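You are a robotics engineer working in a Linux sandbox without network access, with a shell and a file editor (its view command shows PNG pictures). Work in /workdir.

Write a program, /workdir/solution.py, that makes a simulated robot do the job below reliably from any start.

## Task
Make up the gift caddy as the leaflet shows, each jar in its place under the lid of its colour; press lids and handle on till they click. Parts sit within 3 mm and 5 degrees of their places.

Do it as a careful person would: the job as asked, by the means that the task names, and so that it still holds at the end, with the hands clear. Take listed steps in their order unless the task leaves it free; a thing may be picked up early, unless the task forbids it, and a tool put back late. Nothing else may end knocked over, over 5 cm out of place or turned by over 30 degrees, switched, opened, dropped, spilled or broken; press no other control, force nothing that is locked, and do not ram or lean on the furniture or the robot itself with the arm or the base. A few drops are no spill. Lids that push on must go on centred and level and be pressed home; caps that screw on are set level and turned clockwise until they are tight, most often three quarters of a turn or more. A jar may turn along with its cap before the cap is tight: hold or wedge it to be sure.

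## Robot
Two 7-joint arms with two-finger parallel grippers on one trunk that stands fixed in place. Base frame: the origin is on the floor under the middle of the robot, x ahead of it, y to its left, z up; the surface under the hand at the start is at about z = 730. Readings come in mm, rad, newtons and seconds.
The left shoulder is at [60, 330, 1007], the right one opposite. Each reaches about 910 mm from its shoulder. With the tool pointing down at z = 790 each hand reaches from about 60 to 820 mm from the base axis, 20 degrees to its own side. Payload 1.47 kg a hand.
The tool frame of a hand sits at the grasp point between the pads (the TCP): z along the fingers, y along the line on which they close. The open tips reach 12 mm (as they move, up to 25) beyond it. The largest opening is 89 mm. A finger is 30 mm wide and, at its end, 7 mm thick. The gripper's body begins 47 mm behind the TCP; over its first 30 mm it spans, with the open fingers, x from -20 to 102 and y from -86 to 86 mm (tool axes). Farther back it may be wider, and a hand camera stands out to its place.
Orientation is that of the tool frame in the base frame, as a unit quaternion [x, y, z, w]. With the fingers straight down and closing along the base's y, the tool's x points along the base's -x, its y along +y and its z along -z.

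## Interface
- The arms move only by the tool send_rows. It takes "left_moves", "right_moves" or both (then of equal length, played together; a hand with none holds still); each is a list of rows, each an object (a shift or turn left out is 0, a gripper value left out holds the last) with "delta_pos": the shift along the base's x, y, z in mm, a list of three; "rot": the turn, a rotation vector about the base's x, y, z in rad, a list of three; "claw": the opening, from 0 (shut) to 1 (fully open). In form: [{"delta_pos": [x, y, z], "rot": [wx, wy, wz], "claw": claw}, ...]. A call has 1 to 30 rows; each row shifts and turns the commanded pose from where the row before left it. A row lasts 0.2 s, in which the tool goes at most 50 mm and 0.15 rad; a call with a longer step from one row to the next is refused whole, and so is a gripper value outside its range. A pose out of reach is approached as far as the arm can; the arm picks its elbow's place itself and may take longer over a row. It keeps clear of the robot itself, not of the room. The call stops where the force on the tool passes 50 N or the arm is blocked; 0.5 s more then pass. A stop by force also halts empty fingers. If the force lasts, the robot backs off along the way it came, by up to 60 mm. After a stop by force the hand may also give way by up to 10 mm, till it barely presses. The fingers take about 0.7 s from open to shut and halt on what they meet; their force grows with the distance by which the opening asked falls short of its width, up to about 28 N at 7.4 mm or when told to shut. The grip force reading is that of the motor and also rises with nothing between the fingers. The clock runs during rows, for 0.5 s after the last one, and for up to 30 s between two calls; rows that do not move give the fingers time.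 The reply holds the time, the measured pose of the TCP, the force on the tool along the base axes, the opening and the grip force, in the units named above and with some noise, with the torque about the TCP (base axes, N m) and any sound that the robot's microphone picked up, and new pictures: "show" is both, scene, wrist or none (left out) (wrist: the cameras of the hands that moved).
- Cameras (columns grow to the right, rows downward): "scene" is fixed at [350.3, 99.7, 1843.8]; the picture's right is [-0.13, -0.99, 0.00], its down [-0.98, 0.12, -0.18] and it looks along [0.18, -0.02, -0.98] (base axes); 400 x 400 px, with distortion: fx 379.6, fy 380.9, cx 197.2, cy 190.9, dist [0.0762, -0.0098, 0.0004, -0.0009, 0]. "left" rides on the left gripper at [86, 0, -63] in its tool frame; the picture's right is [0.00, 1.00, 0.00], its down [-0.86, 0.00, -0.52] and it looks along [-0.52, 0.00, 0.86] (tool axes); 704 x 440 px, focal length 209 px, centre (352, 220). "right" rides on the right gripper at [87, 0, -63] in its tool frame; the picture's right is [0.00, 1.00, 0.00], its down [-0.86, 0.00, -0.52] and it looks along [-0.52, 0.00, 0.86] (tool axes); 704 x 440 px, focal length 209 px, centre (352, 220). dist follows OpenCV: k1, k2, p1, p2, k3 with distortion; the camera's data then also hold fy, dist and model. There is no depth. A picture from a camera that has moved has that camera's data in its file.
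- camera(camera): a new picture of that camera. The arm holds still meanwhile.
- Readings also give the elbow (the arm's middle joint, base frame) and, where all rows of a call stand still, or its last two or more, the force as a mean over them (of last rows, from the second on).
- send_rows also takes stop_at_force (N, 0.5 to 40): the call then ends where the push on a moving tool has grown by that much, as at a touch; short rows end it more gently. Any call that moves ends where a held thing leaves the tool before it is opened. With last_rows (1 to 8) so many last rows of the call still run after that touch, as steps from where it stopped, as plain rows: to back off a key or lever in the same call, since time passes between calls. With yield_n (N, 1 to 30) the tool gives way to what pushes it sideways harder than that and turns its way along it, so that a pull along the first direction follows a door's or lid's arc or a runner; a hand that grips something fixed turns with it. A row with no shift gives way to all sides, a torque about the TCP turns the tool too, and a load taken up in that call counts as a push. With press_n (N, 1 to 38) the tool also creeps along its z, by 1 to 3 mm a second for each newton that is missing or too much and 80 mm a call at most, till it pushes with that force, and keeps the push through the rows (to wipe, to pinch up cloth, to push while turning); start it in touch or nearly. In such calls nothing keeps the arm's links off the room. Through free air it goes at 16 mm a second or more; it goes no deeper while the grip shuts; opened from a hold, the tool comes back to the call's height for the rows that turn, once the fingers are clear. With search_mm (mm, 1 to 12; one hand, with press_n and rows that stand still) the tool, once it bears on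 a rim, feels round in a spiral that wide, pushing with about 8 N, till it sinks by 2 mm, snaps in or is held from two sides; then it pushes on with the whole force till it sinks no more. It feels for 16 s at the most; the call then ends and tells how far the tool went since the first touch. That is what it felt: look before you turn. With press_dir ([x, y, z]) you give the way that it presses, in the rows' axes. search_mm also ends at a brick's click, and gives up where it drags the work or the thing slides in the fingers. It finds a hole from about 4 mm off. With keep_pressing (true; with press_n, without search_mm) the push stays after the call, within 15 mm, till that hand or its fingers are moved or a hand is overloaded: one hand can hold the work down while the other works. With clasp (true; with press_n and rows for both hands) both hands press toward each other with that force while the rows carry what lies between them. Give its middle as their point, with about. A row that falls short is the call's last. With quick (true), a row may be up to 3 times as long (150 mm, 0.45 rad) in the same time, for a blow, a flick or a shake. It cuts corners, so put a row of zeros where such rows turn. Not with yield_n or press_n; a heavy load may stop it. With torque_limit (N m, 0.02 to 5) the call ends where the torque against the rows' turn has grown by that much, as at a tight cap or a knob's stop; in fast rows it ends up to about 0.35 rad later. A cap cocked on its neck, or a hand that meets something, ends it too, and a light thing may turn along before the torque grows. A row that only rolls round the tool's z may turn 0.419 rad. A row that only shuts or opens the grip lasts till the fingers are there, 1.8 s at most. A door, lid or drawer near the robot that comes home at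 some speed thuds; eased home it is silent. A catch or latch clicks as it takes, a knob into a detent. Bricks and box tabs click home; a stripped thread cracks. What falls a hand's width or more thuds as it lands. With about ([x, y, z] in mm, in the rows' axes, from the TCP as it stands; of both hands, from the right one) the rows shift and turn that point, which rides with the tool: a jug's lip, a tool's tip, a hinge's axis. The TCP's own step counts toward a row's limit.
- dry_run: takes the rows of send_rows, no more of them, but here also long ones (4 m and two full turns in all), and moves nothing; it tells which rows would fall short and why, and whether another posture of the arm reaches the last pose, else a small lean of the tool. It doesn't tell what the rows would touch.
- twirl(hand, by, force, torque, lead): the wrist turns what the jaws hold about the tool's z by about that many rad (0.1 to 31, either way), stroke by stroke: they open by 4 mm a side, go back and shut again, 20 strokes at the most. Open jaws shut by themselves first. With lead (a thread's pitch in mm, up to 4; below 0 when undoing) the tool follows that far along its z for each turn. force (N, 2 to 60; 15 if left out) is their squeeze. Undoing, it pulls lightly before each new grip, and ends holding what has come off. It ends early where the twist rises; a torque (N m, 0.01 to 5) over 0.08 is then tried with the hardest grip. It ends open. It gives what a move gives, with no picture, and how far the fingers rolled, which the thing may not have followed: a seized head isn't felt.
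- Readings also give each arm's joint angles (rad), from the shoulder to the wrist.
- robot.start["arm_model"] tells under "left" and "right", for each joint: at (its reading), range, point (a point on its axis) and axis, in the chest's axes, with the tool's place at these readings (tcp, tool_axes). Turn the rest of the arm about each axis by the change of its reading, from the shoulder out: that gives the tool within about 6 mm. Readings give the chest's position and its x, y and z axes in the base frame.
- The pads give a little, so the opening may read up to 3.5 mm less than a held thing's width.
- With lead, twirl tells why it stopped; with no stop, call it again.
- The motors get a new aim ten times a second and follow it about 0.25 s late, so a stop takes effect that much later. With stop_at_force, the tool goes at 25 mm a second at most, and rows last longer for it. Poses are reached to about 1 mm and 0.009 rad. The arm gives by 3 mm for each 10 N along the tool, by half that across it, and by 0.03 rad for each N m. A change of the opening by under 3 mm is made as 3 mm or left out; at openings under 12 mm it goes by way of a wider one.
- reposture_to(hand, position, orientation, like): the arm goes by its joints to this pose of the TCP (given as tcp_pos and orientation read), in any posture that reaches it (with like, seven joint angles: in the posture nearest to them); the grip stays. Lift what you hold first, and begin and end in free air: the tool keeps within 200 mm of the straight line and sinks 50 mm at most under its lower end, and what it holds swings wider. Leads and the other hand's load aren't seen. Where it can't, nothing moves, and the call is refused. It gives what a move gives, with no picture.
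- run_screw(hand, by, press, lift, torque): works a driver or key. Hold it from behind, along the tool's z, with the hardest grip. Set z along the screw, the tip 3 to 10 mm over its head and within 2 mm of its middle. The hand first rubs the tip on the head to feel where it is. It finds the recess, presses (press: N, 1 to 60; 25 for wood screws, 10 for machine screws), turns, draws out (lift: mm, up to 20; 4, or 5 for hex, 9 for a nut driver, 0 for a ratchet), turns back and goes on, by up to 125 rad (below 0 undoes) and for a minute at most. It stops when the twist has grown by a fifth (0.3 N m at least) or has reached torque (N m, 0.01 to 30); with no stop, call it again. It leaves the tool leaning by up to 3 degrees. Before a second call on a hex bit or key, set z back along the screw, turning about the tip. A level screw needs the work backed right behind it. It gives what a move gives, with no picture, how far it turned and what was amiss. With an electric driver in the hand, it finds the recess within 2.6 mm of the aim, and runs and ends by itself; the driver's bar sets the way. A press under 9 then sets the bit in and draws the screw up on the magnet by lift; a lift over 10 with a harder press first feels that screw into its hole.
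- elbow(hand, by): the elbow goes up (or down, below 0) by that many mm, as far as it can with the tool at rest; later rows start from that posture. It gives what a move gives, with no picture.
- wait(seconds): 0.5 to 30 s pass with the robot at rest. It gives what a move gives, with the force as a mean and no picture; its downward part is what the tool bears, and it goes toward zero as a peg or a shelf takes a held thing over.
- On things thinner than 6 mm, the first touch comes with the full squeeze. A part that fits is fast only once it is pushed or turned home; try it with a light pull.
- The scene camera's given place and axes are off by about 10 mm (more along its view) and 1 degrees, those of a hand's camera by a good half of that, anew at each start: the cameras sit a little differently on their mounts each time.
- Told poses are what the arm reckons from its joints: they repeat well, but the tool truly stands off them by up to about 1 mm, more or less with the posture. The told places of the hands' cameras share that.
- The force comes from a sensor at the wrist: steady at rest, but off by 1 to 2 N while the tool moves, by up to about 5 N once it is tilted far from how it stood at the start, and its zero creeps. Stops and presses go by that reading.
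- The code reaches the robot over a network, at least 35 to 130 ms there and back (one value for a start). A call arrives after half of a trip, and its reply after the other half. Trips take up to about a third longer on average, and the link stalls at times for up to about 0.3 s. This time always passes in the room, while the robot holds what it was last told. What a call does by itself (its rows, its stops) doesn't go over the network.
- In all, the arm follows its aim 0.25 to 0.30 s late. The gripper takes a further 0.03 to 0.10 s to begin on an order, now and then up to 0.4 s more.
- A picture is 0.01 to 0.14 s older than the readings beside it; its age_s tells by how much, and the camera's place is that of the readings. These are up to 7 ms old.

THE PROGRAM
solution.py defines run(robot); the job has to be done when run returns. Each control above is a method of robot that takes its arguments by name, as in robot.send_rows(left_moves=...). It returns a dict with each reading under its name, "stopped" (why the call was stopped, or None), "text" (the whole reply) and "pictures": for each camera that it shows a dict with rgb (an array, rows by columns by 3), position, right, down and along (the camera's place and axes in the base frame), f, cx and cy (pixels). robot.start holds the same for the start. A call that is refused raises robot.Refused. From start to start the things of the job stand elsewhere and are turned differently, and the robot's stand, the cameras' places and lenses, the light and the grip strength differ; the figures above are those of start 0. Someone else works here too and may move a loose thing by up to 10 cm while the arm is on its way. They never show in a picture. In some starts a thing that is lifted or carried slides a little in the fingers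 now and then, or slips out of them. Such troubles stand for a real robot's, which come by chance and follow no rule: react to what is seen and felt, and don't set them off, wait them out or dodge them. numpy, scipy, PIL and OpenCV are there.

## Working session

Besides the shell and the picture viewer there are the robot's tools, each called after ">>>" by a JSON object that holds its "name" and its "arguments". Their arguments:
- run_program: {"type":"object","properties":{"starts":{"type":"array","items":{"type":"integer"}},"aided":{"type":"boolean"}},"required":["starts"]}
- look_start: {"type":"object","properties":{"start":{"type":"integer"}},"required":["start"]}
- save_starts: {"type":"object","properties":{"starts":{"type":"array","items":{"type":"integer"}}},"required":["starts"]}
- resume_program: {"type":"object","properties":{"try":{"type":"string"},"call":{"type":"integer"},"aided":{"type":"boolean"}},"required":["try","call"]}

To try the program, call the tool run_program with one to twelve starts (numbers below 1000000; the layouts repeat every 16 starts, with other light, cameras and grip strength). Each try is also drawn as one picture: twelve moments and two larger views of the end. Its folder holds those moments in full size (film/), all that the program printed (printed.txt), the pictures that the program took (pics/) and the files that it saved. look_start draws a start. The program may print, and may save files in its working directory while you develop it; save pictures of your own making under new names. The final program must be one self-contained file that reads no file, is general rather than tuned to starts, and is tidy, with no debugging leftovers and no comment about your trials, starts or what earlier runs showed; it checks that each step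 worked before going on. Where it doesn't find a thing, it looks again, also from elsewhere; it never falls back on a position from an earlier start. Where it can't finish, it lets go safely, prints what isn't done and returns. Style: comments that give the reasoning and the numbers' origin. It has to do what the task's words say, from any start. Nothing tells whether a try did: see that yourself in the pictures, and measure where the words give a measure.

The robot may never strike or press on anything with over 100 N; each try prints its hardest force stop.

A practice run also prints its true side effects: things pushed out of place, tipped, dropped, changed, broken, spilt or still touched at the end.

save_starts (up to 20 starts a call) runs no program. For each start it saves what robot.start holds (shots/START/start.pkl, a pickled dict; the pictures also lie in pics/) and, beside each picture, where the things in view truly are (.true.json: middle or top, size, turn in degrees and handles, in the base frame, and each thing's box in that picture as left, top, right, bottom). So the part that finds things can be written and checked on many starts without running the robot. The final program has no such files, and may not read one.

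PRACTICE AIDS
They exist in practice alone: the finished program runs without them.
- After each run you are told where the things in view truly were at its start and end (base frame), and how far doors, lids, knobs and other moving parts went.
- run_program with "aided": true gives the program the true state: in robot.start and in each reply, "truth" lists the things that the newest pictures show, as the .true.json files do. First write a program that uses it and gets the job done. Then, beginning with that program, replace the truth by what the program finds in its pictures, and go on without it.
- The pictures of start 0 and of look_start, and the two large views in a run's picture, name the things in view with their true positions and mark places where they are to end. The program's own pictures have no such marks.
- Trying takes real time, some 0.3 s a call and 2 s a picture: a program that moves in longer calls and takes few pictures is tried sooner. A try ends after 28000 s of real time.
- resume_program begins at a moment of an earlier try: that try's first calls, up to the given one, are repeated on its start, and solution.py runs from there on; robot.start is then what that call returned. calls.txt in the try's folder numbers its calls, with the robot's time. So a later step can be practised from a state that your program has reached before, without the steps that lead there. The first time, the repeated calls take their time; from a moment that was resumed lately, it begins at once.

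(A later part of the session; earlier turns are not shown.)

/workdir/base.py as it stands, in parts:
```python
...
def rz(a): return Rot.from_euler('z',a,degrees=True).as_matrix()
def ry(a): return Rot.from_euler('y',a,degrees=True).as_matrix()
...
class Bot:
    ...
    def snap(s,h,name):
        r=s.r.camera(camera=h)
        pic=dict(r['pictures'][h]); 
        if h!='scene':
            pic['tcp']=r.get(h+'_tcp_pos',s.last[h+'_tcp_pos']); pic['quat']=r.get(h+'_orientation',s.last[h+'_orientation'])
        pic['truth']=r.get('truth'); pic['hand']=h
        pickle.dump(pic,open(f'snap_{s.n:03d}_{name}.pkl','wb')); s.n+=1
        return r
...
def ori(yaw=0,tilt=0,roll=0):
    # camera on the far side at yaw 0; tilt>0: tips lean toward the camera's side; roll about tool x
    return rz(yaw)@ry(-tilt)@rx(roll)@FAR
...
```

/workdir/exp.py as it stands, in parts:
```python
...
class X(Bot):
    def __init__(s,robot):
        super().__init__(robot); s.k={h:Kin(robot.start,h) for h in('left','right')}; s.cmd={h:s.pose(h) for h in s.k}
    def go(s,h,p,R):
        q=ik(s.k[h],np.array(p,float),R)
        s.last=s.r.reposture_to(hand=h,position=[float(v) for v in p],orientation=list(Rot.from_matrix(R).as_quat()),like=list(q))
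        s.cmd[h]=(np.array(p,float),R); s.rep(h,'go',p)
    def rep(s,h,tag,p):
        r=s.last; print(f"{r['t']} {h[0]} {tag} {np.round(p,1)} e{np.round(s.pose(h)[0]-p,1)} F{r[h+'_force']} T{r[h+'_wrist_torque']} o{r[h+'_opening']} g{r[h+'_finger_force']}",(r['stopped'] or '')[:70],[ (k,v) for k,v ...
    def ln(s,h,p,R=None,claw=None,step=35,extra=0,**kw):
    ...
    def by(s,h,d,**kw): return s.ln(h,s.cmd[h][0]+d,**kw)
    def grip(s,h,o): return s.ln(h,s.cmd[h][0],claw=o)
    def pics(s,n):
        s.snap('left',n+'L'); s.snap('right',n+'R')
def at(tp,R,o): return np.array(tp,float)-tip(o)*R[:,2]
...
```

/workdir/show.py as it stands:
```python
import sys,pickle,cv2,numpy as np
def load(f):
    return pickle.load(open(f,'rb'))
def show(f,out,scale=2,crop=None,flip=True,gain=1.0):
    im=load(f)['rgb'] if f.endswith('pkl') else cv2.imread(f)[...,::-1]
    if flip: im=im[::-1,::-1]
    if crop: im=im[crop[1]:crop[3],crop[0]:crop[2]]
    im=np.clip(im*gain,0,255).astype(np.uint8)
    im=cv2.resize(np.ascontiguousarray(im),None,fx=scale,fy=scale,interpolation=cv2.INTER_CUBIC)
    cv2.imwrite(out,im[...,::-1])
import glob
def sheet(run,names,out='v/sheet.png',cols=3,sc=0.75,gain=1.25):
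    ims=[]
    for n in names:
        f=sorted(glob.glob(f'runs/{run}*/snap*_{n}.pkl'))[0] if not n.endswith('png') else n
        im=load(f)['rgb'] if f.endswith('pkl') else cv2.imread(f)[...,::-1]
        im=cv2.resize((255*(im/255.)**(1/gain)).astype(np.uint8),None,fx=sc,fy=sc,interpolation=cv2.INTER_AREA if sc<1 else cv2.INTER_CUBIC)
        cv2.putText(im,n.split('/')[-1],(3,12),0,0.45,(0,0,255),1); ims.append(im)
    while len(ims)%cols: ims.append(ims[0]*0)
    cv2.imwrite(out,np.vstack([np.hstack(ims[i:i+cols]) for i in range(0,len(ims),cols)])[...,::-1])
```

View /workdir/v/sheet.png

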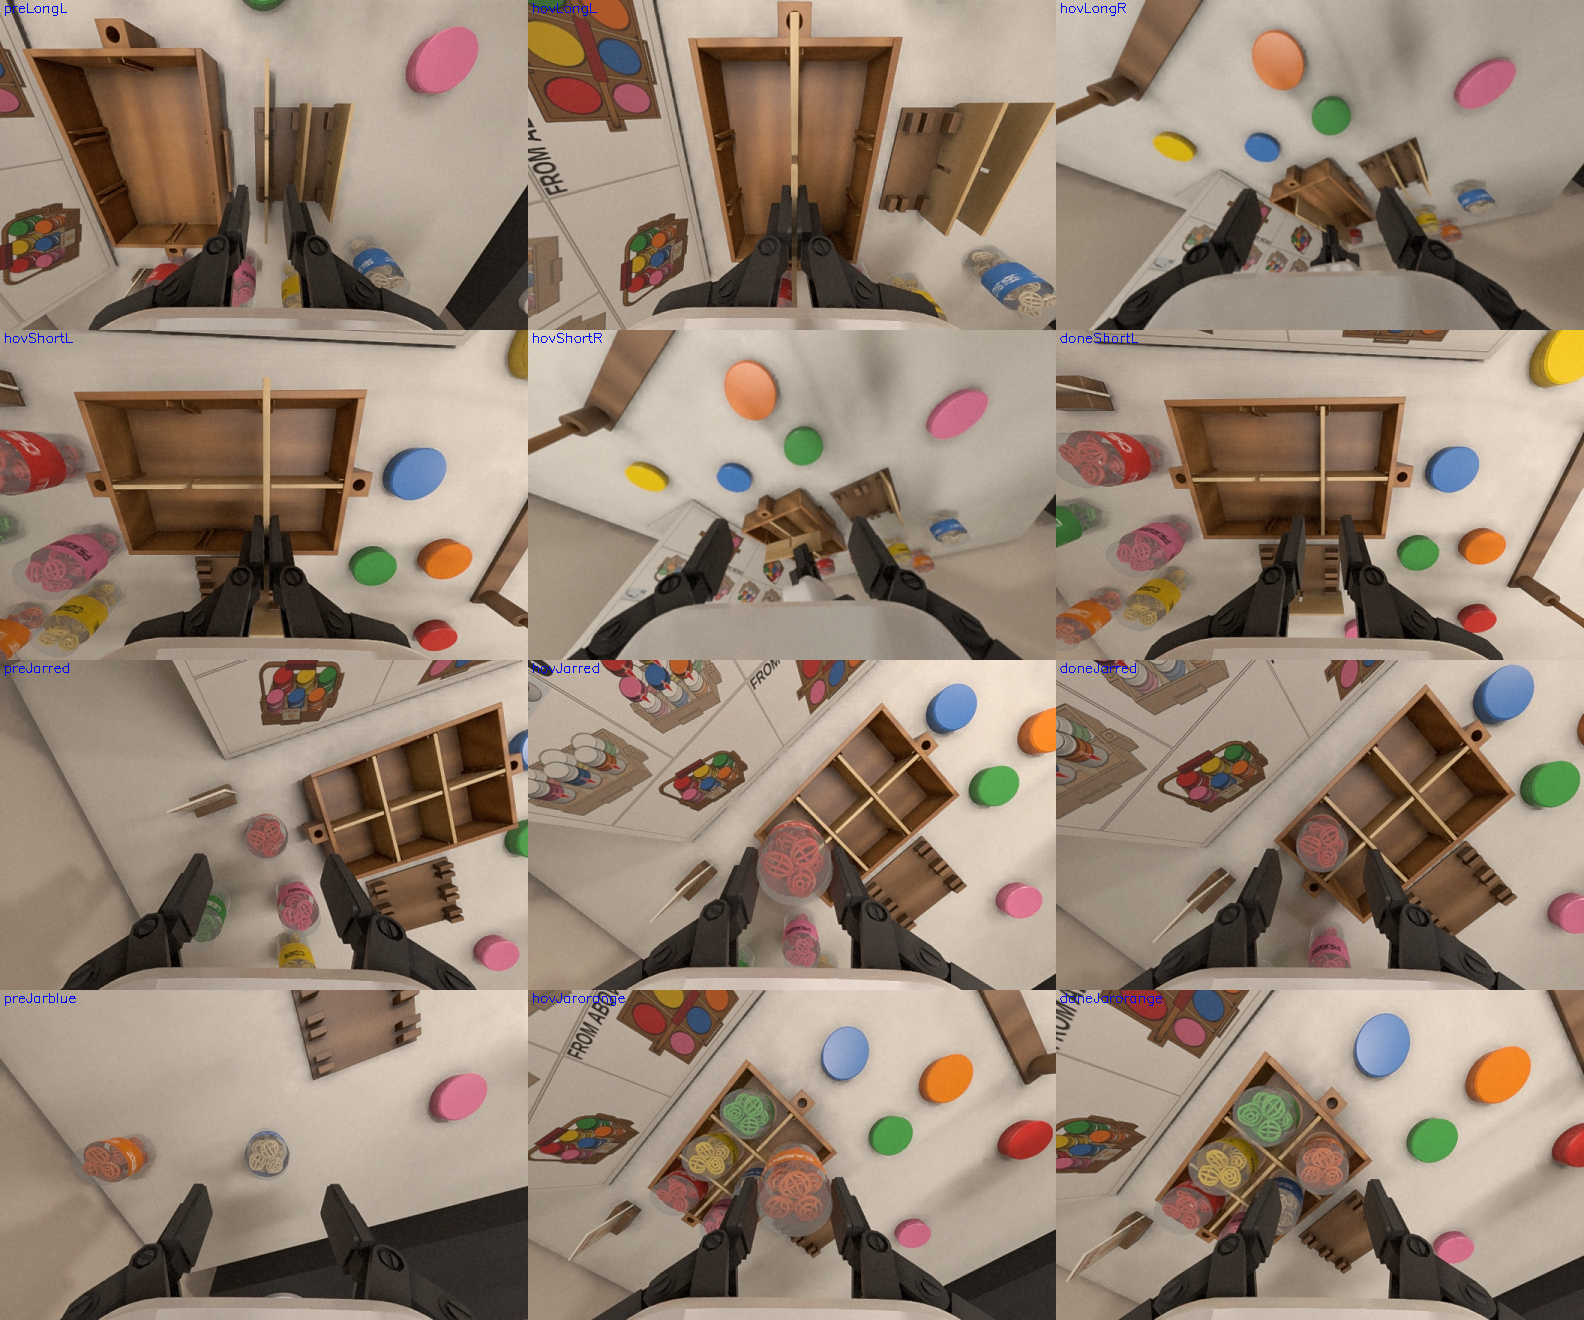

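```bash
cd /workdir; python3 -c "
import pickle;d=pickle.load(open('shots/0/start.pkl','rb'))
open('am.py','w').write('AM='+repr({k:d[k] for k in ('arm_model','chest axes','chest position')})+'\n')"
sed -i "s/Kin(robot.start,h) for h/Kin(AM,h) for h/; s/if k not in s.r.start and 'allow' not in k/if not k.startswith(('left','right','chest','stopped')) and k not in ('t','text','pictures')/" exp.py
cat base.py am.py exp.py > solution.py; cat >> solution.py <<'E'
def run(robot):
    np.set_printoptions(precision=3,suppress=True,linewidth=150)
    print('arm_model' in robot.start)
    b=X(robot); L='left'; Rr='right'
    b.ln(L,[450,250,1000])
    for c,(x,y,gx,gy,t,h,yp,off) in dict(green=(594,-104,756,8,20,Rr,0,0),blue=(723,-121,685,80,20,Rr,0,1.5),pink=(408,-28,684,152,5,L,-45,3)).items():
        R=ori(yp,t); zt=732.5+15*np.sin(np.radians(t)); p=at([x,y,zt],R,58)
        b.grip(h,78); b.go(h,p+110*U,R); b.ln(h,p+50*U); b.snap(h,'preLid'+c); b.ln(h,p,stop_at_force=5); b.grip(h,0)
        b.by(h,110*U,step=20); R=ori(45 if h==Rr else -45,t); g=at([gx+off,gy,806+zt-730],R,58); b.ln(h,g+40*U,R); b.snap(h,'hovLid'+c)
        b.ln(h,g+3*U,step=15); b.ln(h,g-16*U,step=2,stop_at_force=4)
        for i in range(6): 
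            r=b.by(h,-2*U,extra=2)
            if r[h+'_force'][2]>38: break
        print(r['text'][-200:])
        b.by(h,5*U); b.grip(h,66); b.by(h,60*U); b.snap(h,'doneLid'+c)
        b.go(h,[480,220 if h==L else -200,1000],ori(0))
    # card
    R=rz(0)@ry(-8)@ori(-90,0); p=at([810,325+20,790],R,3)
    b.grip(L,24); b.go(L,p+60*U,R); b.snap(L,'preCard'); b.ln(L,p,stop_at_force=5); b.grip(L,0); b.snap(L,'gripCard')
    b.by(L,30*U,step=5); b.by(L,60*U); R=ori(-90,0); g=at([720.5-76-2.5,100,790],R,3); b.ln(L,g+60*U,R)
    b.go(Rr,[540,-70,900],ori(-130,-30)); b.pics('hovCard'); b.ln(L,g+22*U,stop_at_force=4); b.pics('hovCard2'); b.ln(L,g-3*U,step=2,stop_at_force=4); b.grip(L,10); b.by(L,60*U); b.pics('doneCard')
    b.go(L,[450,250,1000],ori(0)); b.go(Rr,[480,-200,1000],ori(0))
    R=ori(0,38); p=at([655-10,-290,873],R,16)+14*R[:,2]
    b.grip(Rr,50); b.go(Rr,p+60*U,R); b.snap(Rr,'preHan'); b.ln(Rr,p,stop_at_force=5); b.grip(Rr,0); b.snap(Rr,'gripHan')
    b.by(Rr,60*U,step=10); b.snap(Rr,'upHan')
    b.ln(Rr,[560,-150,1000],ori(90,38)); 
    b.go(L,[480,130,900],ori(160,-40)); b.pics('midHan')
E
```

```text
(no output)
```

>>> {"name": "resume_program", "arguments": {"try": "007_start0", "call": 127}}

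```text
start 0: the program crashed; ended at 299 s after 83 calls; force stops 0; side effects: caddy card is still touched; picture: runs/008_start0/film.png
truly, at the start (base frame, mm): gift caddy middle [716.0, 80.0, 753.0], turned -90.0 degrees; long divider middle [590.0, 80.0, 754.0], turned -90.0 degrees; short divider middle [510.0, 80.0, 754.0], turned -90.0 degrees; short divider middle [550.0, 80.0, 754.0], turned -90.0 degrees; red cracker jar middle [742.0, 268.0, 765.0], turned 173.0 degrees; yellow cracker jar middle [538.0, 293.0, 765.0], turned -156.0 degrees; green cracker jar middle [659.0, 391.0, 765.0], turned 43.0 degrees; pink cracker jar middle [633.0, 262.0, 765.0], turned 178.0 degrees; blue cracker jar middle [431.0, 234.0, 765.0], turned -166.0 degrees; orange cracker jar middle [491.0, 425.0, 765.0], turned -156.0 degrees; gift card middle [810.0, 325.0, 768.0], turned -90.0 degrees; red jar lid middle [449.0, -240.0, 737.0], turned -152.0 degrees; yellow jar lid middle [844.0, -209.0, 737.0], turned 31.0 degrees; green jar lid middle [594.0, -104.0, 737.0], turned -96.0 degrees; pink jar lid middle [408.0, -28.0, 737.0], turned 45.0 degrees; blue jar lid middle [723.0, -121.0, 737.0], turned -73.0 degrees
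truly, at the end (base frame, mm): gift caddy middle [716.0, 80.0, 753.0], turned -90.0 degrees; long divider middle [721.0, 79.0, 756.0], turned -90.0 degrees; short divider middle [720.0, 116.0, 756.0], turned 0.0 degrees; short divider middle [720.0, 44.0, 756.0], turned 0.0 degrees; red cracker jar middle [756.0, 152.0, 771.0], turned 148.0 degrees; yellow cracker jar middle [756.0, 81.0, 771.0], turned 179.0 degrees; green cracker jar middle [757.0, 9.0, 771.0], turned 19.0 degrees; pink cracker jar middle [678.0, 143.0, 785.0], turned 123.0 degrees; blue cracker jar middle [677.0, 71.0, 789.0], turned 135.0 degrees; orange cracker jar middle [685.0, 7.0, 771.0], turned 180.0 degrees; gift card middle [669.0, 77.0, 834.0], turned -89.0 degrees; yellow jar lid middle [844.0, -209.0, 737.0], turned 31.0 degrees; green jar lid middle [757.0, 9.0, 805.0], turned -51.0 degrees; pink jar lid middle [657.0, 133.0, 809.0], turned -81.0 degrees; blue jar lid middle [655.0, 53.0, 806.0], turned -80.0 degrees; orange jar lid middle [606.0, -198.0, 737.0], turned 164.0 degrees
, 0.0003], [0.0, 1.0, 0.0001], [-0.0003, -0.0001, 1.0]]
274.2 l ln [686.3 153.4 824.3] e[ 1.6 -1.3  5.3] F[0.4, -0.1, 7.2] T[-0.16, 0.2, 0.0] o57.9 g27.6  []
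275.6 l ln [686.3 153.4 824.3] e[ 1.5 -1.2  5.3] F[0.4, 0.4, 0.0] T[-0.05, 0.05, -0.01] o66.0 g0.1  []
277.4 l ln [686.3 153.4 884.3] e[-0.9  0.3 -1. ] F[0.2, 0.2, 0.2] T[-0.03, 0.04, 0.0] o66.0 g0.0  []
280.1 l go [ 480  220 1000] e[ 0.9 -0.2  0.3] F[0.1, -0.1, 0.0] T[0.01, 0.01, -0.01] o66.0 g0.1  []
281.3 l ln [ 480.  220. 1000.] e[ 0.9 -0.2  0.2] F[0.1, 0.0, 0.0] T[0.01, 0.01, -0.01] o24.0 g0.1  []
284.4 l go [806.6 345.  874.4] e[ 0.5  0.  -0.1] F[-0.4, 0.1, -0.2] T[0.01, -0.07, 0.0] o24.0 g0.1  []
287.5 l ln [806.6 345.  814.4] e[ 0.4  0.  -0.3] F[-0.2, 0.2, -0.1] T[-0.02, -0.03, 0.0] o24.0 g0.0  []
288.6 l ln [806.6 345.  814.4] e[-1.2  0.   0.2] F[-3.6, 0.2, 1.1] T[-0.02, 0.26, -0.03] o3.3 g24.7  []
290.6 l ln [806.6 345.  844.4] e[ 0.5 -0.5  0.1] F[-0.1, 0.0, -0.1] T[0.0, -0.02, -0.02] o2.4 g24.8  []
291.7 l ln [806.6 345.  904.4] e[-2.1 -0.8 -0.3] F[0.0, 0.4, -0.2] T[-0.05, 0.0, -0.01] o2.4 g24.9  []
294.2 l ln [642.  100.  874.7] e[2.9 0.  4.4] F[3.9, 1.5, 4.4] T[-0.06, -0.4, 0.16] o8.4 g28.0  []
297.2 r go [540 -70 900] e[ 0.  -0.2 -0.1] F[0.2, 0.9, -0.1] T[-0.14, 0.04, 0.0] o66.3 g0.0  []
298.8 l ln [642.  100.  836.7] e[ 5.1 -2.2 37.1] F[2.6, 0.7, 1.9] T[0.01, -0.25, 0.08] o8.4 g27.9 stopped in row 1 (left hand): the force on the tool changed by as much []
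Traceback (most recent call last):
  File "solution.py", line 122, in run
    b.go(Rr,[540,-70,900],ori(-130,-30)); b.pics('hovCard'); b.ln(L,g+22*U,stop_at_force=4); b.pics('hovCard2'); b.ln(L,g-3*U,step=2,stop_at_force=4); b.grip(L,10); b.by(L,60*U); b.pics('doneCard')
                                                                                                                 ~~~~^^^^^^^^^^^^^^^^^^^^^^^^^^^^^^^^
  File "solution.py", line 93, in ln
    s.last=s.r.send_rows(**{h+'_moves':[row]*n+[{}]*extra},**kw)
           ~~~~~~~~~~~~~^^^^^^^^^^^^^^^^^^^^^^^^^^^^^^^^^^^^^^^^
Refused: the rows must be a list of 1 to 30 entries
```

```bash
cd /workdir; grep -v '^\(left_\|right\|chest\| \)' runs/008_start0/printed.txt | head -64 | cut -c1-170; grep -i -n 'click\|sound' runs/008_start0/printed.txt | cut -c1-200 | head -5; python3 -c "
from show import *
sheet('008',['preLidgreen','hovLidgreen','doneLidgreen','hovLidblue','doneLidblue','doneLidpink','preCard','gripCard','hovCardR'])"
```

```text
True
191.8 l ln [ 450.  250. 1000.] e[-0.7  0.3  0.2] F[0.1, 0.3, 0.0] T[-0.01, 0.03, -0.01] o62.4 g0.0  []
192.8 r ln [ 520.2 -219.3  999.9] e[ 0.1 -0.4  0.1] F[0.0, 0.6, 0.2] T[-0.09, 0.01, 0.01] o78.0 g0.0  []
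194.6 r go [ 586.7 -104.   867.7] e[-0.2 -0.4 -0.3] F[-0.1, 0.7, 0.0] T[-0.1, -0.03, -0.02] o78.0 g0.0  []
195.6 r ln [ 586.7 -104.   807.7] e[ 0.8  0.  -0.1] F[0.0, 0.5, -0.5] T[-0.06, -0.04, -0.01] o78.0 g0.1  []
198.3 r ln [ 586.7 -104.   757.7] e[0.1 0.  0.2] F[-0.1, 0.7, 0.0] T[-0.09, -0.02, -0.01] o78.0 g0.2  []
200.1 r ln [ 586.7 -104.   757.7] e[-0.2 -0.2 -0.2] F[-0.1, 0.3, 0.1] T[-0.02, -0.03, 0.01] o57.6 g28.0  []
201.9 r ln [ 586.7 -104.   867.7] e[-0.8 -0.2 -0.9] F[0.0, 0.3, -0.3] T[-0.04, -0.01, -0.01] o57.6 g28.4  []
203.9 r ln [750.8   2.8 873.7] e[-0.2  0.6  0.6] F[-0.3, 0.6, 0.2] T[-0.1, -0.02, -0.03] o57.6 g27.7  []
205.2 r ln [750.8   2.8 836.7] e[-0.3  0.3  0.2] F[0.0, 0.0, 0.3] T[-0.02, 0.02, 0.01] o57.6 g27.7  []
208.0 r ln [750.8   2.8 817.7] e[0.3 0.5 7.1] F[-0.2, 0.4, 0.8] T[-0.08, 0.0, -0.01] o57.6 g27.9 stopped in row 10 (right hand): the force on the tool changed by as mu []
209.2 r ln [751.1   3.3 822.8] e[-0.5  0.2  1.9] F[0.1, 0.4, 2.9] T[-0.06, -0.02, -0.02] o57.6 g27.7  []
210.4 r ln [751.1   3.3 820.8] e[0.  0.2 3.8] F[-0.9, -0.2, 4.9] T[-0.07, 0.03, -0.01] o57.6 g27.4  []
211.7 r ln [751.1   3.3 818.8] e[0.  0.  5.8] F[-0.4, 0.2, 6.5] T[-0.03, 0.04, 0.0] o57.6 g27.5  []
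212.9 r ln [751.1   3.3 816.8] e[0.7 0.  7.7] F[-1.7, -0.1, 8.0] T[0.0, 0.02, -0.01] o57.6 g27.4  []
214.1 r ln [751.1   3.3 814.8] e[1.2 0.1 9.7] F[-2.4, -0.2, 10.1] T[-0.04, 0.05, -0.01] o57.6 g27.6  []
215.4 r ln [751.1   3.3 812.8] e[ 1.4  0.3 11.7] F[-2.2, -0.6, 11.8] T[-0.02, 0.06, -0.01] o57.6 g28.2  []
bow: [321.8, -240.8, 1116.9]
216.3 r ln [751.1   3.3 817.8] e[1.2 0.3 6.8] F[0.0, 0.4, 6.9] T[0.02, -0.04, -0.01] o57.6 g27.9  []
217.7 r ln [751.1   3.3 817.8] e[1.  0.1 6.9] F[0.2, 0.4, 0.2] T[-0.09, 0.04, 0.0] o66.9 g0.1  []
218.7 r ln [751.1   3.3 877.8] e[-1.6  0.2 -1.4] F[0.1, 0.8, -0.5] T[-0.11, 0.02, -0.01] o66.9 g0.0  []
221.0 r go [ 480 -200 1000] e[-0.6 -0.8 -0.5] F[-0.1, 0.8, 0.0] T[-0.12, 0.0, 0.01] o66.9 g0.0  []
222.1 r ln [ 480. -200. 1000.] e[-0.2  0.2  0.1] F[0.2, 0.6, 0.3] T[-0.09, 0.04, 0.0] o77.7 g0.1  []
223.8 r go [ 715.7 -121.   867.7] e[0.5 0.2 0.5] F[0.3, 0.3, 0.2] T[-0.03, 0.04, -0.01] o77.7 g0.1  []
224.8 r ln [ 715.7 -121.   807.7] e[0.2 0.  1.1] F[-0.3, 0.6, 0.6] T[-0.08, -0.05, -0.02] o77.7 g0.0  []
227.5 r ln [ 715.7 -121.   757.7] e[-0.4  0.1 -0.3] F[0.6, 0.1, -0.3] T[-0.01, 0.06, 0.02] o77.7 g0.2  []
229.5 r ln [ 715.7 -121.   757.7] e[-0.2  0.3 -0.2] F[0.3, 0.4, -0.2] T[-0.06, 0.02, -0.01] o57.6 g27.8  []
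231.3 r ln [ 715.7 -121.   867.7] e[ 0.  -0.4  0.2] F[-0.2, 0.3, 0.0] T[-0.05, -0.04, 0.0] o57.6 g27.5  []
233.4 r ln [681.3  74.8 873.7] e[0.1 0.3 0.4] F[0.0, 0.7, 0.6] T[-0.16, 0.02, -0.02] o57.6 g27.5  []
234.7 r ln [681.3  74.8 836.7] e[ 0.1  0.2 -0.3] F[-0.1, 0.2, 0.1] T[-0.04, 0.0, 0.01] o57.6 g27.8  []
236.4 r ln [681.3  74.8 817.7] e[ 0.2  0.4 15.1] F[-0.3, 0.5, 0.1] T[-0.1, -0.02, -0.02] o57.6 g27.7 stopped in row 5 (right hand): the force on the tool changed by as mu
237.6 r ln [681.5  75.2 830.8] e[-0.5  0.4  1.8] F[0.1, 0.5, 2.6] T[-0.04, 0.05, 0.0] o57.6 g27.6  []
238.8 r ln [681.5  75.2 828.8] e[-0.3  0.1  3.8] F[0.0, 0.7, 3.8] T[0.0, 0.06, -0.01] o57.6 g27.9  []
240.1 r ln [681.5  75.2 826.8] e[-0.5  0.1  0.5] F[-0.1, 0.7, 0.5] T[-0.12, 0.05, 0.0] o57.6 g27.9  []
241.3 r ln [681.5  75.2 824.8] e[-0.1  0.4  2.1] F[-0.2, 0.7, 2.4] T[-0.04, -0.02, 0.0] o57.6 g28.1  []
242.5 r ln [681.5  75.2 822.8] e[ 0.2 -0.2  2.5] F[-0.6, 0.2, 3.1] T[0.01, -0.08, 0.0] o57.6 g27.9  []
243.7 r ln [681.5  75.2 820.8] e[0.9 0.1 4.6] F[-0.8, 0.2, 4.7] T[-0.04, -0.06, 0.0] o57.6 g28.3  []
bow: [295.1, -218.2, 1151.8]
244.6 r ln [681.5  75.2 825.8] e[-0.3  0.   0. ] F[-0.1, 0.0, -0.1] T[-0.03, 0.01, 0.02] o57.6 g28.2  []
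245.6 r ln [681.5  75.2 825.8] e[-0.3  0.2  0.1] F[0.1, 0.4, 0.2] T[-0.08, 0.03, 0.01] o66.3 g0.1  []
246.6 r ln [681.5  75.2 885.8] e[-0.7 -0.3 -0.4] F[-0.1, 0.3, -0.6] T[-0.03, -0.02, 0.01] o66.3 g0.0  []
248.7 r go [ 480 -200 1000] e[ 0.2 -0.5  0.6] F[0.4, 1.0, -0.2] T[-0.15, 0.07, 0.02] o66.3 g0.0  []
249.7 l ln [ 450.  250. 1000.] e[-0.3 -0.4  0.3] F[0.4, 0.3, -0.2] T[-0.03, 0.06, 0.0] o78.3 g0.1  []
252.0 l go [406.7 -26.7 865.1] e[0.6 0.8 0.2] F[0.1, 0.1, 0.1] T[-0.01, 0.02, -0.01] o78.3 g0.0  []
253.8 l ln [406.7 -26.7 805.1] e[ 0.3 -0.5  0.6] F[0.2, 0.3, -0.1] T[-0.02, 0.04, -0.01] o78.3 g0.0  []
256.6 l ln [406.7 -26.7 755.1] e[0.4 0.1 0.2] F[0.1, 0.1, 0.1] T[-0.02, 0.02, 0.0] o78.3 g0.0  []
258.3 l ln [406.7 -26.7 755.1] e[0.3 0.3 0.2] F[0.0, 0.1, 0.1] T[0.0, -0.01, 0.0] o57.9 g27.7  []
260.2 l ln [406.7 -26.7 865.1] e[ 0.5 -0.3  0.2] F[0.0, 0.1, -0.1] T[0.0, 0.02, 0.0] o57.9 g27.9  []
263.1 l ln [685.7 153.3 871.1] e[ 0.7  0.6 -0.3] F[0.2, -0.1, -0.1] T[0.04, 0.02, -0.02] o57.9 g28.1  []
264.4 l ln [685.7 153.3 834.1] e[0.6 0.1 0.4] F[0.0, 0.3, 0.3] T[-0.03, 0.0, -0.01] o57.9 g27.7  []
266.0 l ln [685.7 153.3 815.1] e[ 0.6  0.1 16.2] F[0.1, 0.5, 0.7] T[-0.08, 0.01, -0.01] o57.9 g27.8 stopped in row 5 (left hand): the force on the tool changed by as much
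267.2 l ln [686.3 153.4 829.3] e[ 0.1 -0.1  2. ] F[-0.7, 0.7, 3.1] T[-0.12, 0.08, -0.03] o57.9 g27.9  []
268.4 l ln [686.3 153.4 827.3] e[ 0.2 -0.4  3.9] F[0.0, 0.4, 5.2] T[-0.11, 0.11, -0.02] o57.9 g27.4  []
269.7 l ln [686.3 153.4 825.3] e[ 0.3 -0.7  5.9] F[-1.1, 0.9, 7.8] T[-0.09, 0.18, -0.02] o57.9 g28.2  []
270.9 l ln [686.3 153.4 823.3] e[ 1.1 -1.1  7.7] F[-2.5, 0.7, 10.0] T[-0.2, 0.25, -0.05] o57.9 g27.7  []
272.1 l ln [686.3 153.4 821.3] e[ 1.2 -1.2  9.3] F[-1.9, 0.6, 11.8] T[-0.23, 0.28, -0.04] o57.9 g28.2  []
273.3 l ln [686.3 153.4 819.3] e[ 1.8 -1.4 10.1] F[-1.6, 0.4, 12.4] T[-0.23, 0.32, -0.04] o57.9 g28.0  []
[75.9, -322.1, 1304.0]
left joints allow a turn about the tool's z of: [2.967, -4.014]
274.2 l ln [686.3 153.4 824.3] e[ 1.6 -1.3  5.3] F[0.4, -0.1, 7.2] T[-0.16, 0.2, 0.0] o57.9 g27.6  []
275.6 l ln [686.3 153.4 824.3] e[ 1.5 -1.2  5.3] F[0.4, 0.4, 0.0] T[-0.05, 0.05, -0.01] o66.0 g0.1  []
277.4 l ln [686.3 153.4 884.3] e[-0.9  0.3 -1. ] F[0.2, 0.2, 0.2] T[-0.03, 0.04, 0.0] o66.0 g0.0  []
280.1 l go [ 480  220 1000] e[ 0.9 -0.2  0.3] F[0.1, -0.1, 0.0] T[0.01, 0.01, -0.01] o66.0 g0.1  []
281.3 l ln [ 480.  220. 1000.] e[ 0.9 -0.2  0.2] F[0.1, 0.0, 0.0] T[0.01, 0.01, -0.01] o24.0 g0.1  []
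```

View /workdir/v/sheet.png

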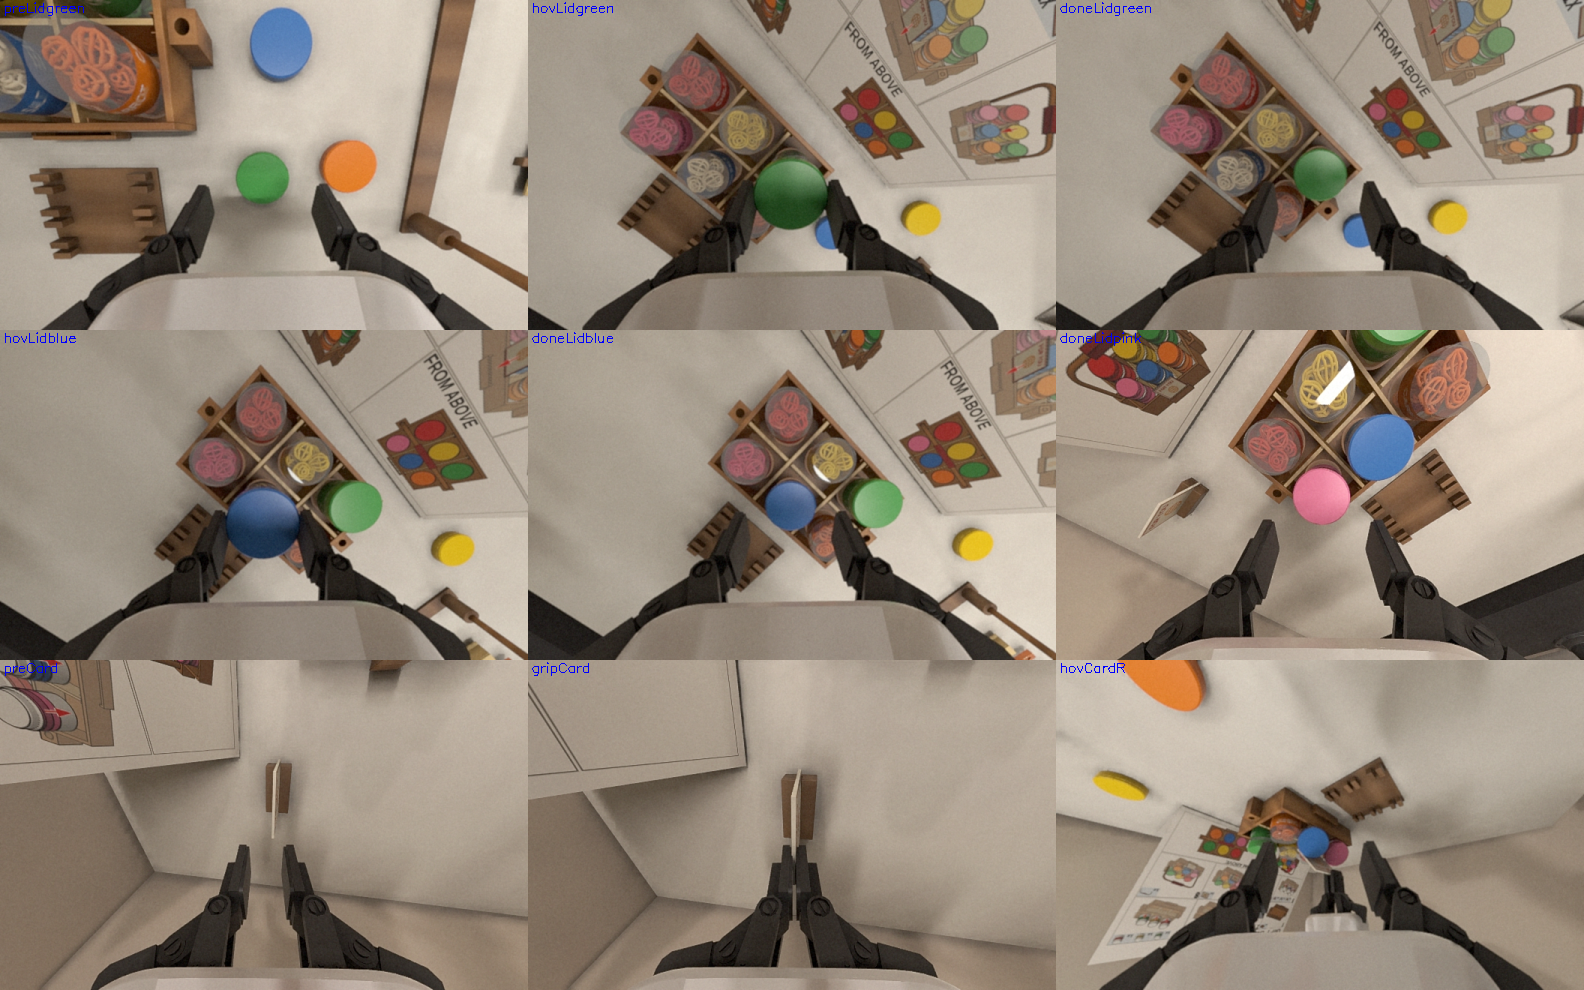

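```bash
cd /workdir && ls && cat common.py kin.py exp.py
```

```text
am.py
ba.py
base.py
cal0.pkl
common.py
exp.py
kin.py
ortho.py
pics
runs
shots
show.py
solution.py
start0
t_ctrl.py
tr.py
v
import numpy as np, pickle, cv2
from scipy.spatial.transform import Rotation as Rot
DOWN=np.array([[-1.,0,0],[0,1,0],[0,0,-1]])
def rz(a): return Rot.from_euler('z',a,degrees=True).as_matrix()
def ry(a): return Rot.from_euler('y',a,degrees=True).as_matrix()
def rx(a): return Rot.from_euler('x',a,degrees=True).as_matrix()
class Bot:
    def __init__(s,robot):
        s.r=robot; s.last=robot.start; s.n=0; s.log=[]
    def pose(s,h):
        return np.array(s.last[h+'_tcp_pos'],float), Rot.from_quat(s.last[h+'_orientation']).as_matrix()
    def move(s,h,p,R=None,claw=None,step=40,astep=0.12,**kw):
        p0,R0=s.pose(h)
        if R is None: R=R0
        d=np.array(p,float)-p0; w=Rot.from_matrix(R@R0.T).as_rotvec()
        n=int(max(1,np.ceil(np.linalg.norm(d)/step),np.ceil(np.linalg.norm(w)/astep)))
        row={'delta_pos':list(d/n),'rot':list(w/n)}
        if claw is not None: row['claw']=claw
        while n>0:
            k=min(n,30); n-=k
            s.last=s.r.send_rows(**{h+'_moves':[row]*k},**kw)
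            if s.last['stopped']: print('STOPPED',s.last['stopped']); break
        p1,R1=s.pose(h)
        print(h,'to',np.round(p,1),'err',np.round(p1-p,1),np.round(np.degrees(Rot.from_matrix(R1@R.T).as_rotvec()),2),'F',s.last[h+'_force'],'q',s.last[h+'_joint angles'])
        return s.last
    def snap(s,h,name):
        r=s.r.camera(camera=h)
        pic=dict(r['pictures'][h]); 
        if h!='scene':
            pic['tcp']=r.get(h+'_tcp_pos',s.last[h+'_tcp_pos']); pic['quat']=r.get(h+'_orientation',s.last[h+'_orientation'])
        pic['truth']=r.get('truth'); pic['hand']=h
        pickle.dump(pic,open(f'snap_{s.n:03d}_{name}.pkl','wb')); s.n+=1
        return r
    def look(s,h,name,target,dist,yaw=0,pitch=0,**kw):
        # put camera axis through target at distance dist; pitch>0 tilts tool forward
        R=rz(yaw)@ry(-pitch)@DOWN
        cam=np.array(target,float)-dist*R@np.array([-0.5165,0,0.8563])
        p=cam-R@np.array([86,0,-63.])
        s.move(h,p,R,**kw)
        return s.snap(h,name)
FAR=np.array([[1.,0,0],[0,-1,0],[0,0,-1]])
def ori(yaw=0,tilt=0,roll=0):
    # camera on the far side at yaw 0; tilt>0: tips lean toward the camera's side; roll about tool x
    return rz(yaw)@ry(-tilt)@rx(roll)@FAR
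def view(b,h,name,target,dist,yaw=0,tilt=0,roll=0):
    R=ori(yaw,tilt,roll)
    cam=np.array(target,float)-dist*R@np.array([-0.5165,0,0.8563])
    p=cam-R@np.array([86,0,-63.])
    b.move(h,p,R)
    return b.snap(h,name)
import numpy as np,pickle
from scipy.spatial.transform import Rotation as Rot
from common import *
class Kin:
    def __init__(s,start,h):
        m=start['arm_model'][h]; s.at=np.array(m['at']); s.lim=np.array(m['range'])
        C=np.array(start['chest axes']).T; c=np.array(start['chest position'])
        s.pt=np.array(m['point'])@C.T+c; s.ax=np.array(m['axis'])@C.T; s.ax/=np.linalg.norm(s.ax,axis=1)[:,None]
        s.tcp=C@np.array(m['tcp'])+c; s.R=C@np.array(m['tool_axes']).T
    def fk(s,q):
        R=np.eye(3); t=np.zeros(3); P=[];A=[]
        Rs=Rot.from_rotvec(s.ax*(np.array(q)-s.at)[:,None]).as_matrix()
        for i in range(7):
            P.append(R@s.pt[i]+t); A.append(R@s.ax[i])
            t=t+R@(s.pt[i]-Rs[i]@s.pt[i]); R=R@Rs[i]
        return R@s.tcp+t,R@s.R,np.array(P),np.array(A)
if __name__=='__main__':
    np.set_printoptions(precision=2,suppress=True)
    d=pickle.load(open('shots/0/start.pkl','rb'))
    for h in('left','right'):
        k=Kin(d,h)
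        p,R,P,A=k.fk(np.zeros(7)); print(h,p,R,P,A,sep='\n')
        for q4 in (0,.2,.4,.6,.8,1.0):
            p,R,P,A=k.fk([0,0,0,q4,0,0,0]); print(q4,np.linalg.norm(P[4]-P[0]))
    k=Kin(d,'left')
    for q,p in (([0.661, 0.857, -0.661, 0.965, 0.422, 1.021, -2.993],[789.1,110.2,1003.4]),([0.253, 1.293, -0.389, 0.372, 0.33, 1.154, -3.016],[847.5,198.5,882.9]),([0.648, 0.401, -0.178, 1.925, 0.089, 0.824, -2.724],[538.9,80,832.9]),([-1.993, 0.361, 2.152, 2.084, -0.318, 1.319, -2.868],[473.4,325.9,1012.8])):
        print(k.fk(q)[0]-p,k.fk(q)[2][3])
def ik(k,p,R):
    o=p-247*R[:,2]-k.pt[0]; az=np.arctan2(o[1],o[0]); s=np.sign(k.ax[0][2])
    yaw=np.arctan2(R[0,1],-R[1,1])
    q=np.array([s*az,0.4,0,1.8,0,1.0,-s*((yaw-az+np.pi)%(2*np.pi)-np.pi)])
    for it in range(200):
        p0,R0,P,A=k.fk(q)
        J=np.vstack([np.cross(A,p0-P).T/1000,A.T]); e=np.r_[(p-p0)/1000,Rot.from_matrix(R@R0.T).as_rotvec()]
        dq=J.T@np.linalg.solve(J@J.T+1e-5*np.eye(6),e); q+=dq*min(1,0.2/(abs(dq).max()+1e-9))
    return q
def tip(o):
    y=35.465-(88.8-o)/2; return 12.2+np.sqrt(55**2-y*y)-42.04
class X(Bot):
    def __init__(s,robot):
        super().__init__(robot); s.k={h:Kin(AM,h) for h in('left','right')}; s.cmd={h:s.pose(h) for h in s.k}
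    def go(s,h,p,R):
        q=ik(s.k[h],np.array(p,float),R)
        s.last=s.r.reposture_to(hand=h,position=[float(v) for v in p],orientation=list(Rot.from_matrix(R).as_quat()),like=list(q))
        s.cmd[h]=(np.array(p,float),R); s.rep(h,'go',p)
    def rep(s,h,tag,p):
        r=s.last; print(f"{r['t']} {h[0]} {tag} {np.round(p,1)} e{np.round(s.pose(h)[0]-p,1)} F{r[h+'_force']} T{r[h+'_wrist_torque']} o{r[h+'_opening']} g{r[h+'_finger_force']}",(r['stopped'] or '')[:70],[ (k,v) for k,v in r.items() if not k.startswith(('left','right','chest','stopped')) and k not in ('t','text','pictures')])
    def ln(s,h,p,R=None,claw=None,step=35,extra=0,**kw):
        p0,R0=s.cmd[h]; R=R0 if R is None else R; p=np.array(p,float)
        d=p-p0; w=Rot.from_matrix(R@R0.T).as_rotvec()
        n=int(max(1,np.ceil(np.linalg.norm(d)/step),np.ceil(np.linalg.norm(w)/0.12)))
        row={'delta_pos':list(d/n),'rot':list(w/n)}
        if claw is not None: row['claw']=claw/88.8
        s.last=s.r.send_rows(**{h+'_moves':[row]*n+[{}]*extra},**kw)
        s.cmd[h]=s.pose(h) if s.last['stopped'] or 'press_n' in kw else (p,R)
        s.rep(h,'ln',p); return s.last
    def by(s,h,d,**kw): return s.ln(h,s.cmd[h][0]+d,**kw)
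    def grip(s,h,o): return s.ln(h,s.cmd[h][0],claw=o)
    def pics(s,n):
        s.snap('left',n+'L'); s.snap('right',n+'R')
def at(tp,R,o): return np.array(tp,float)-tip(o)*R[:,2]
U=np.array([0,0,1.])
```

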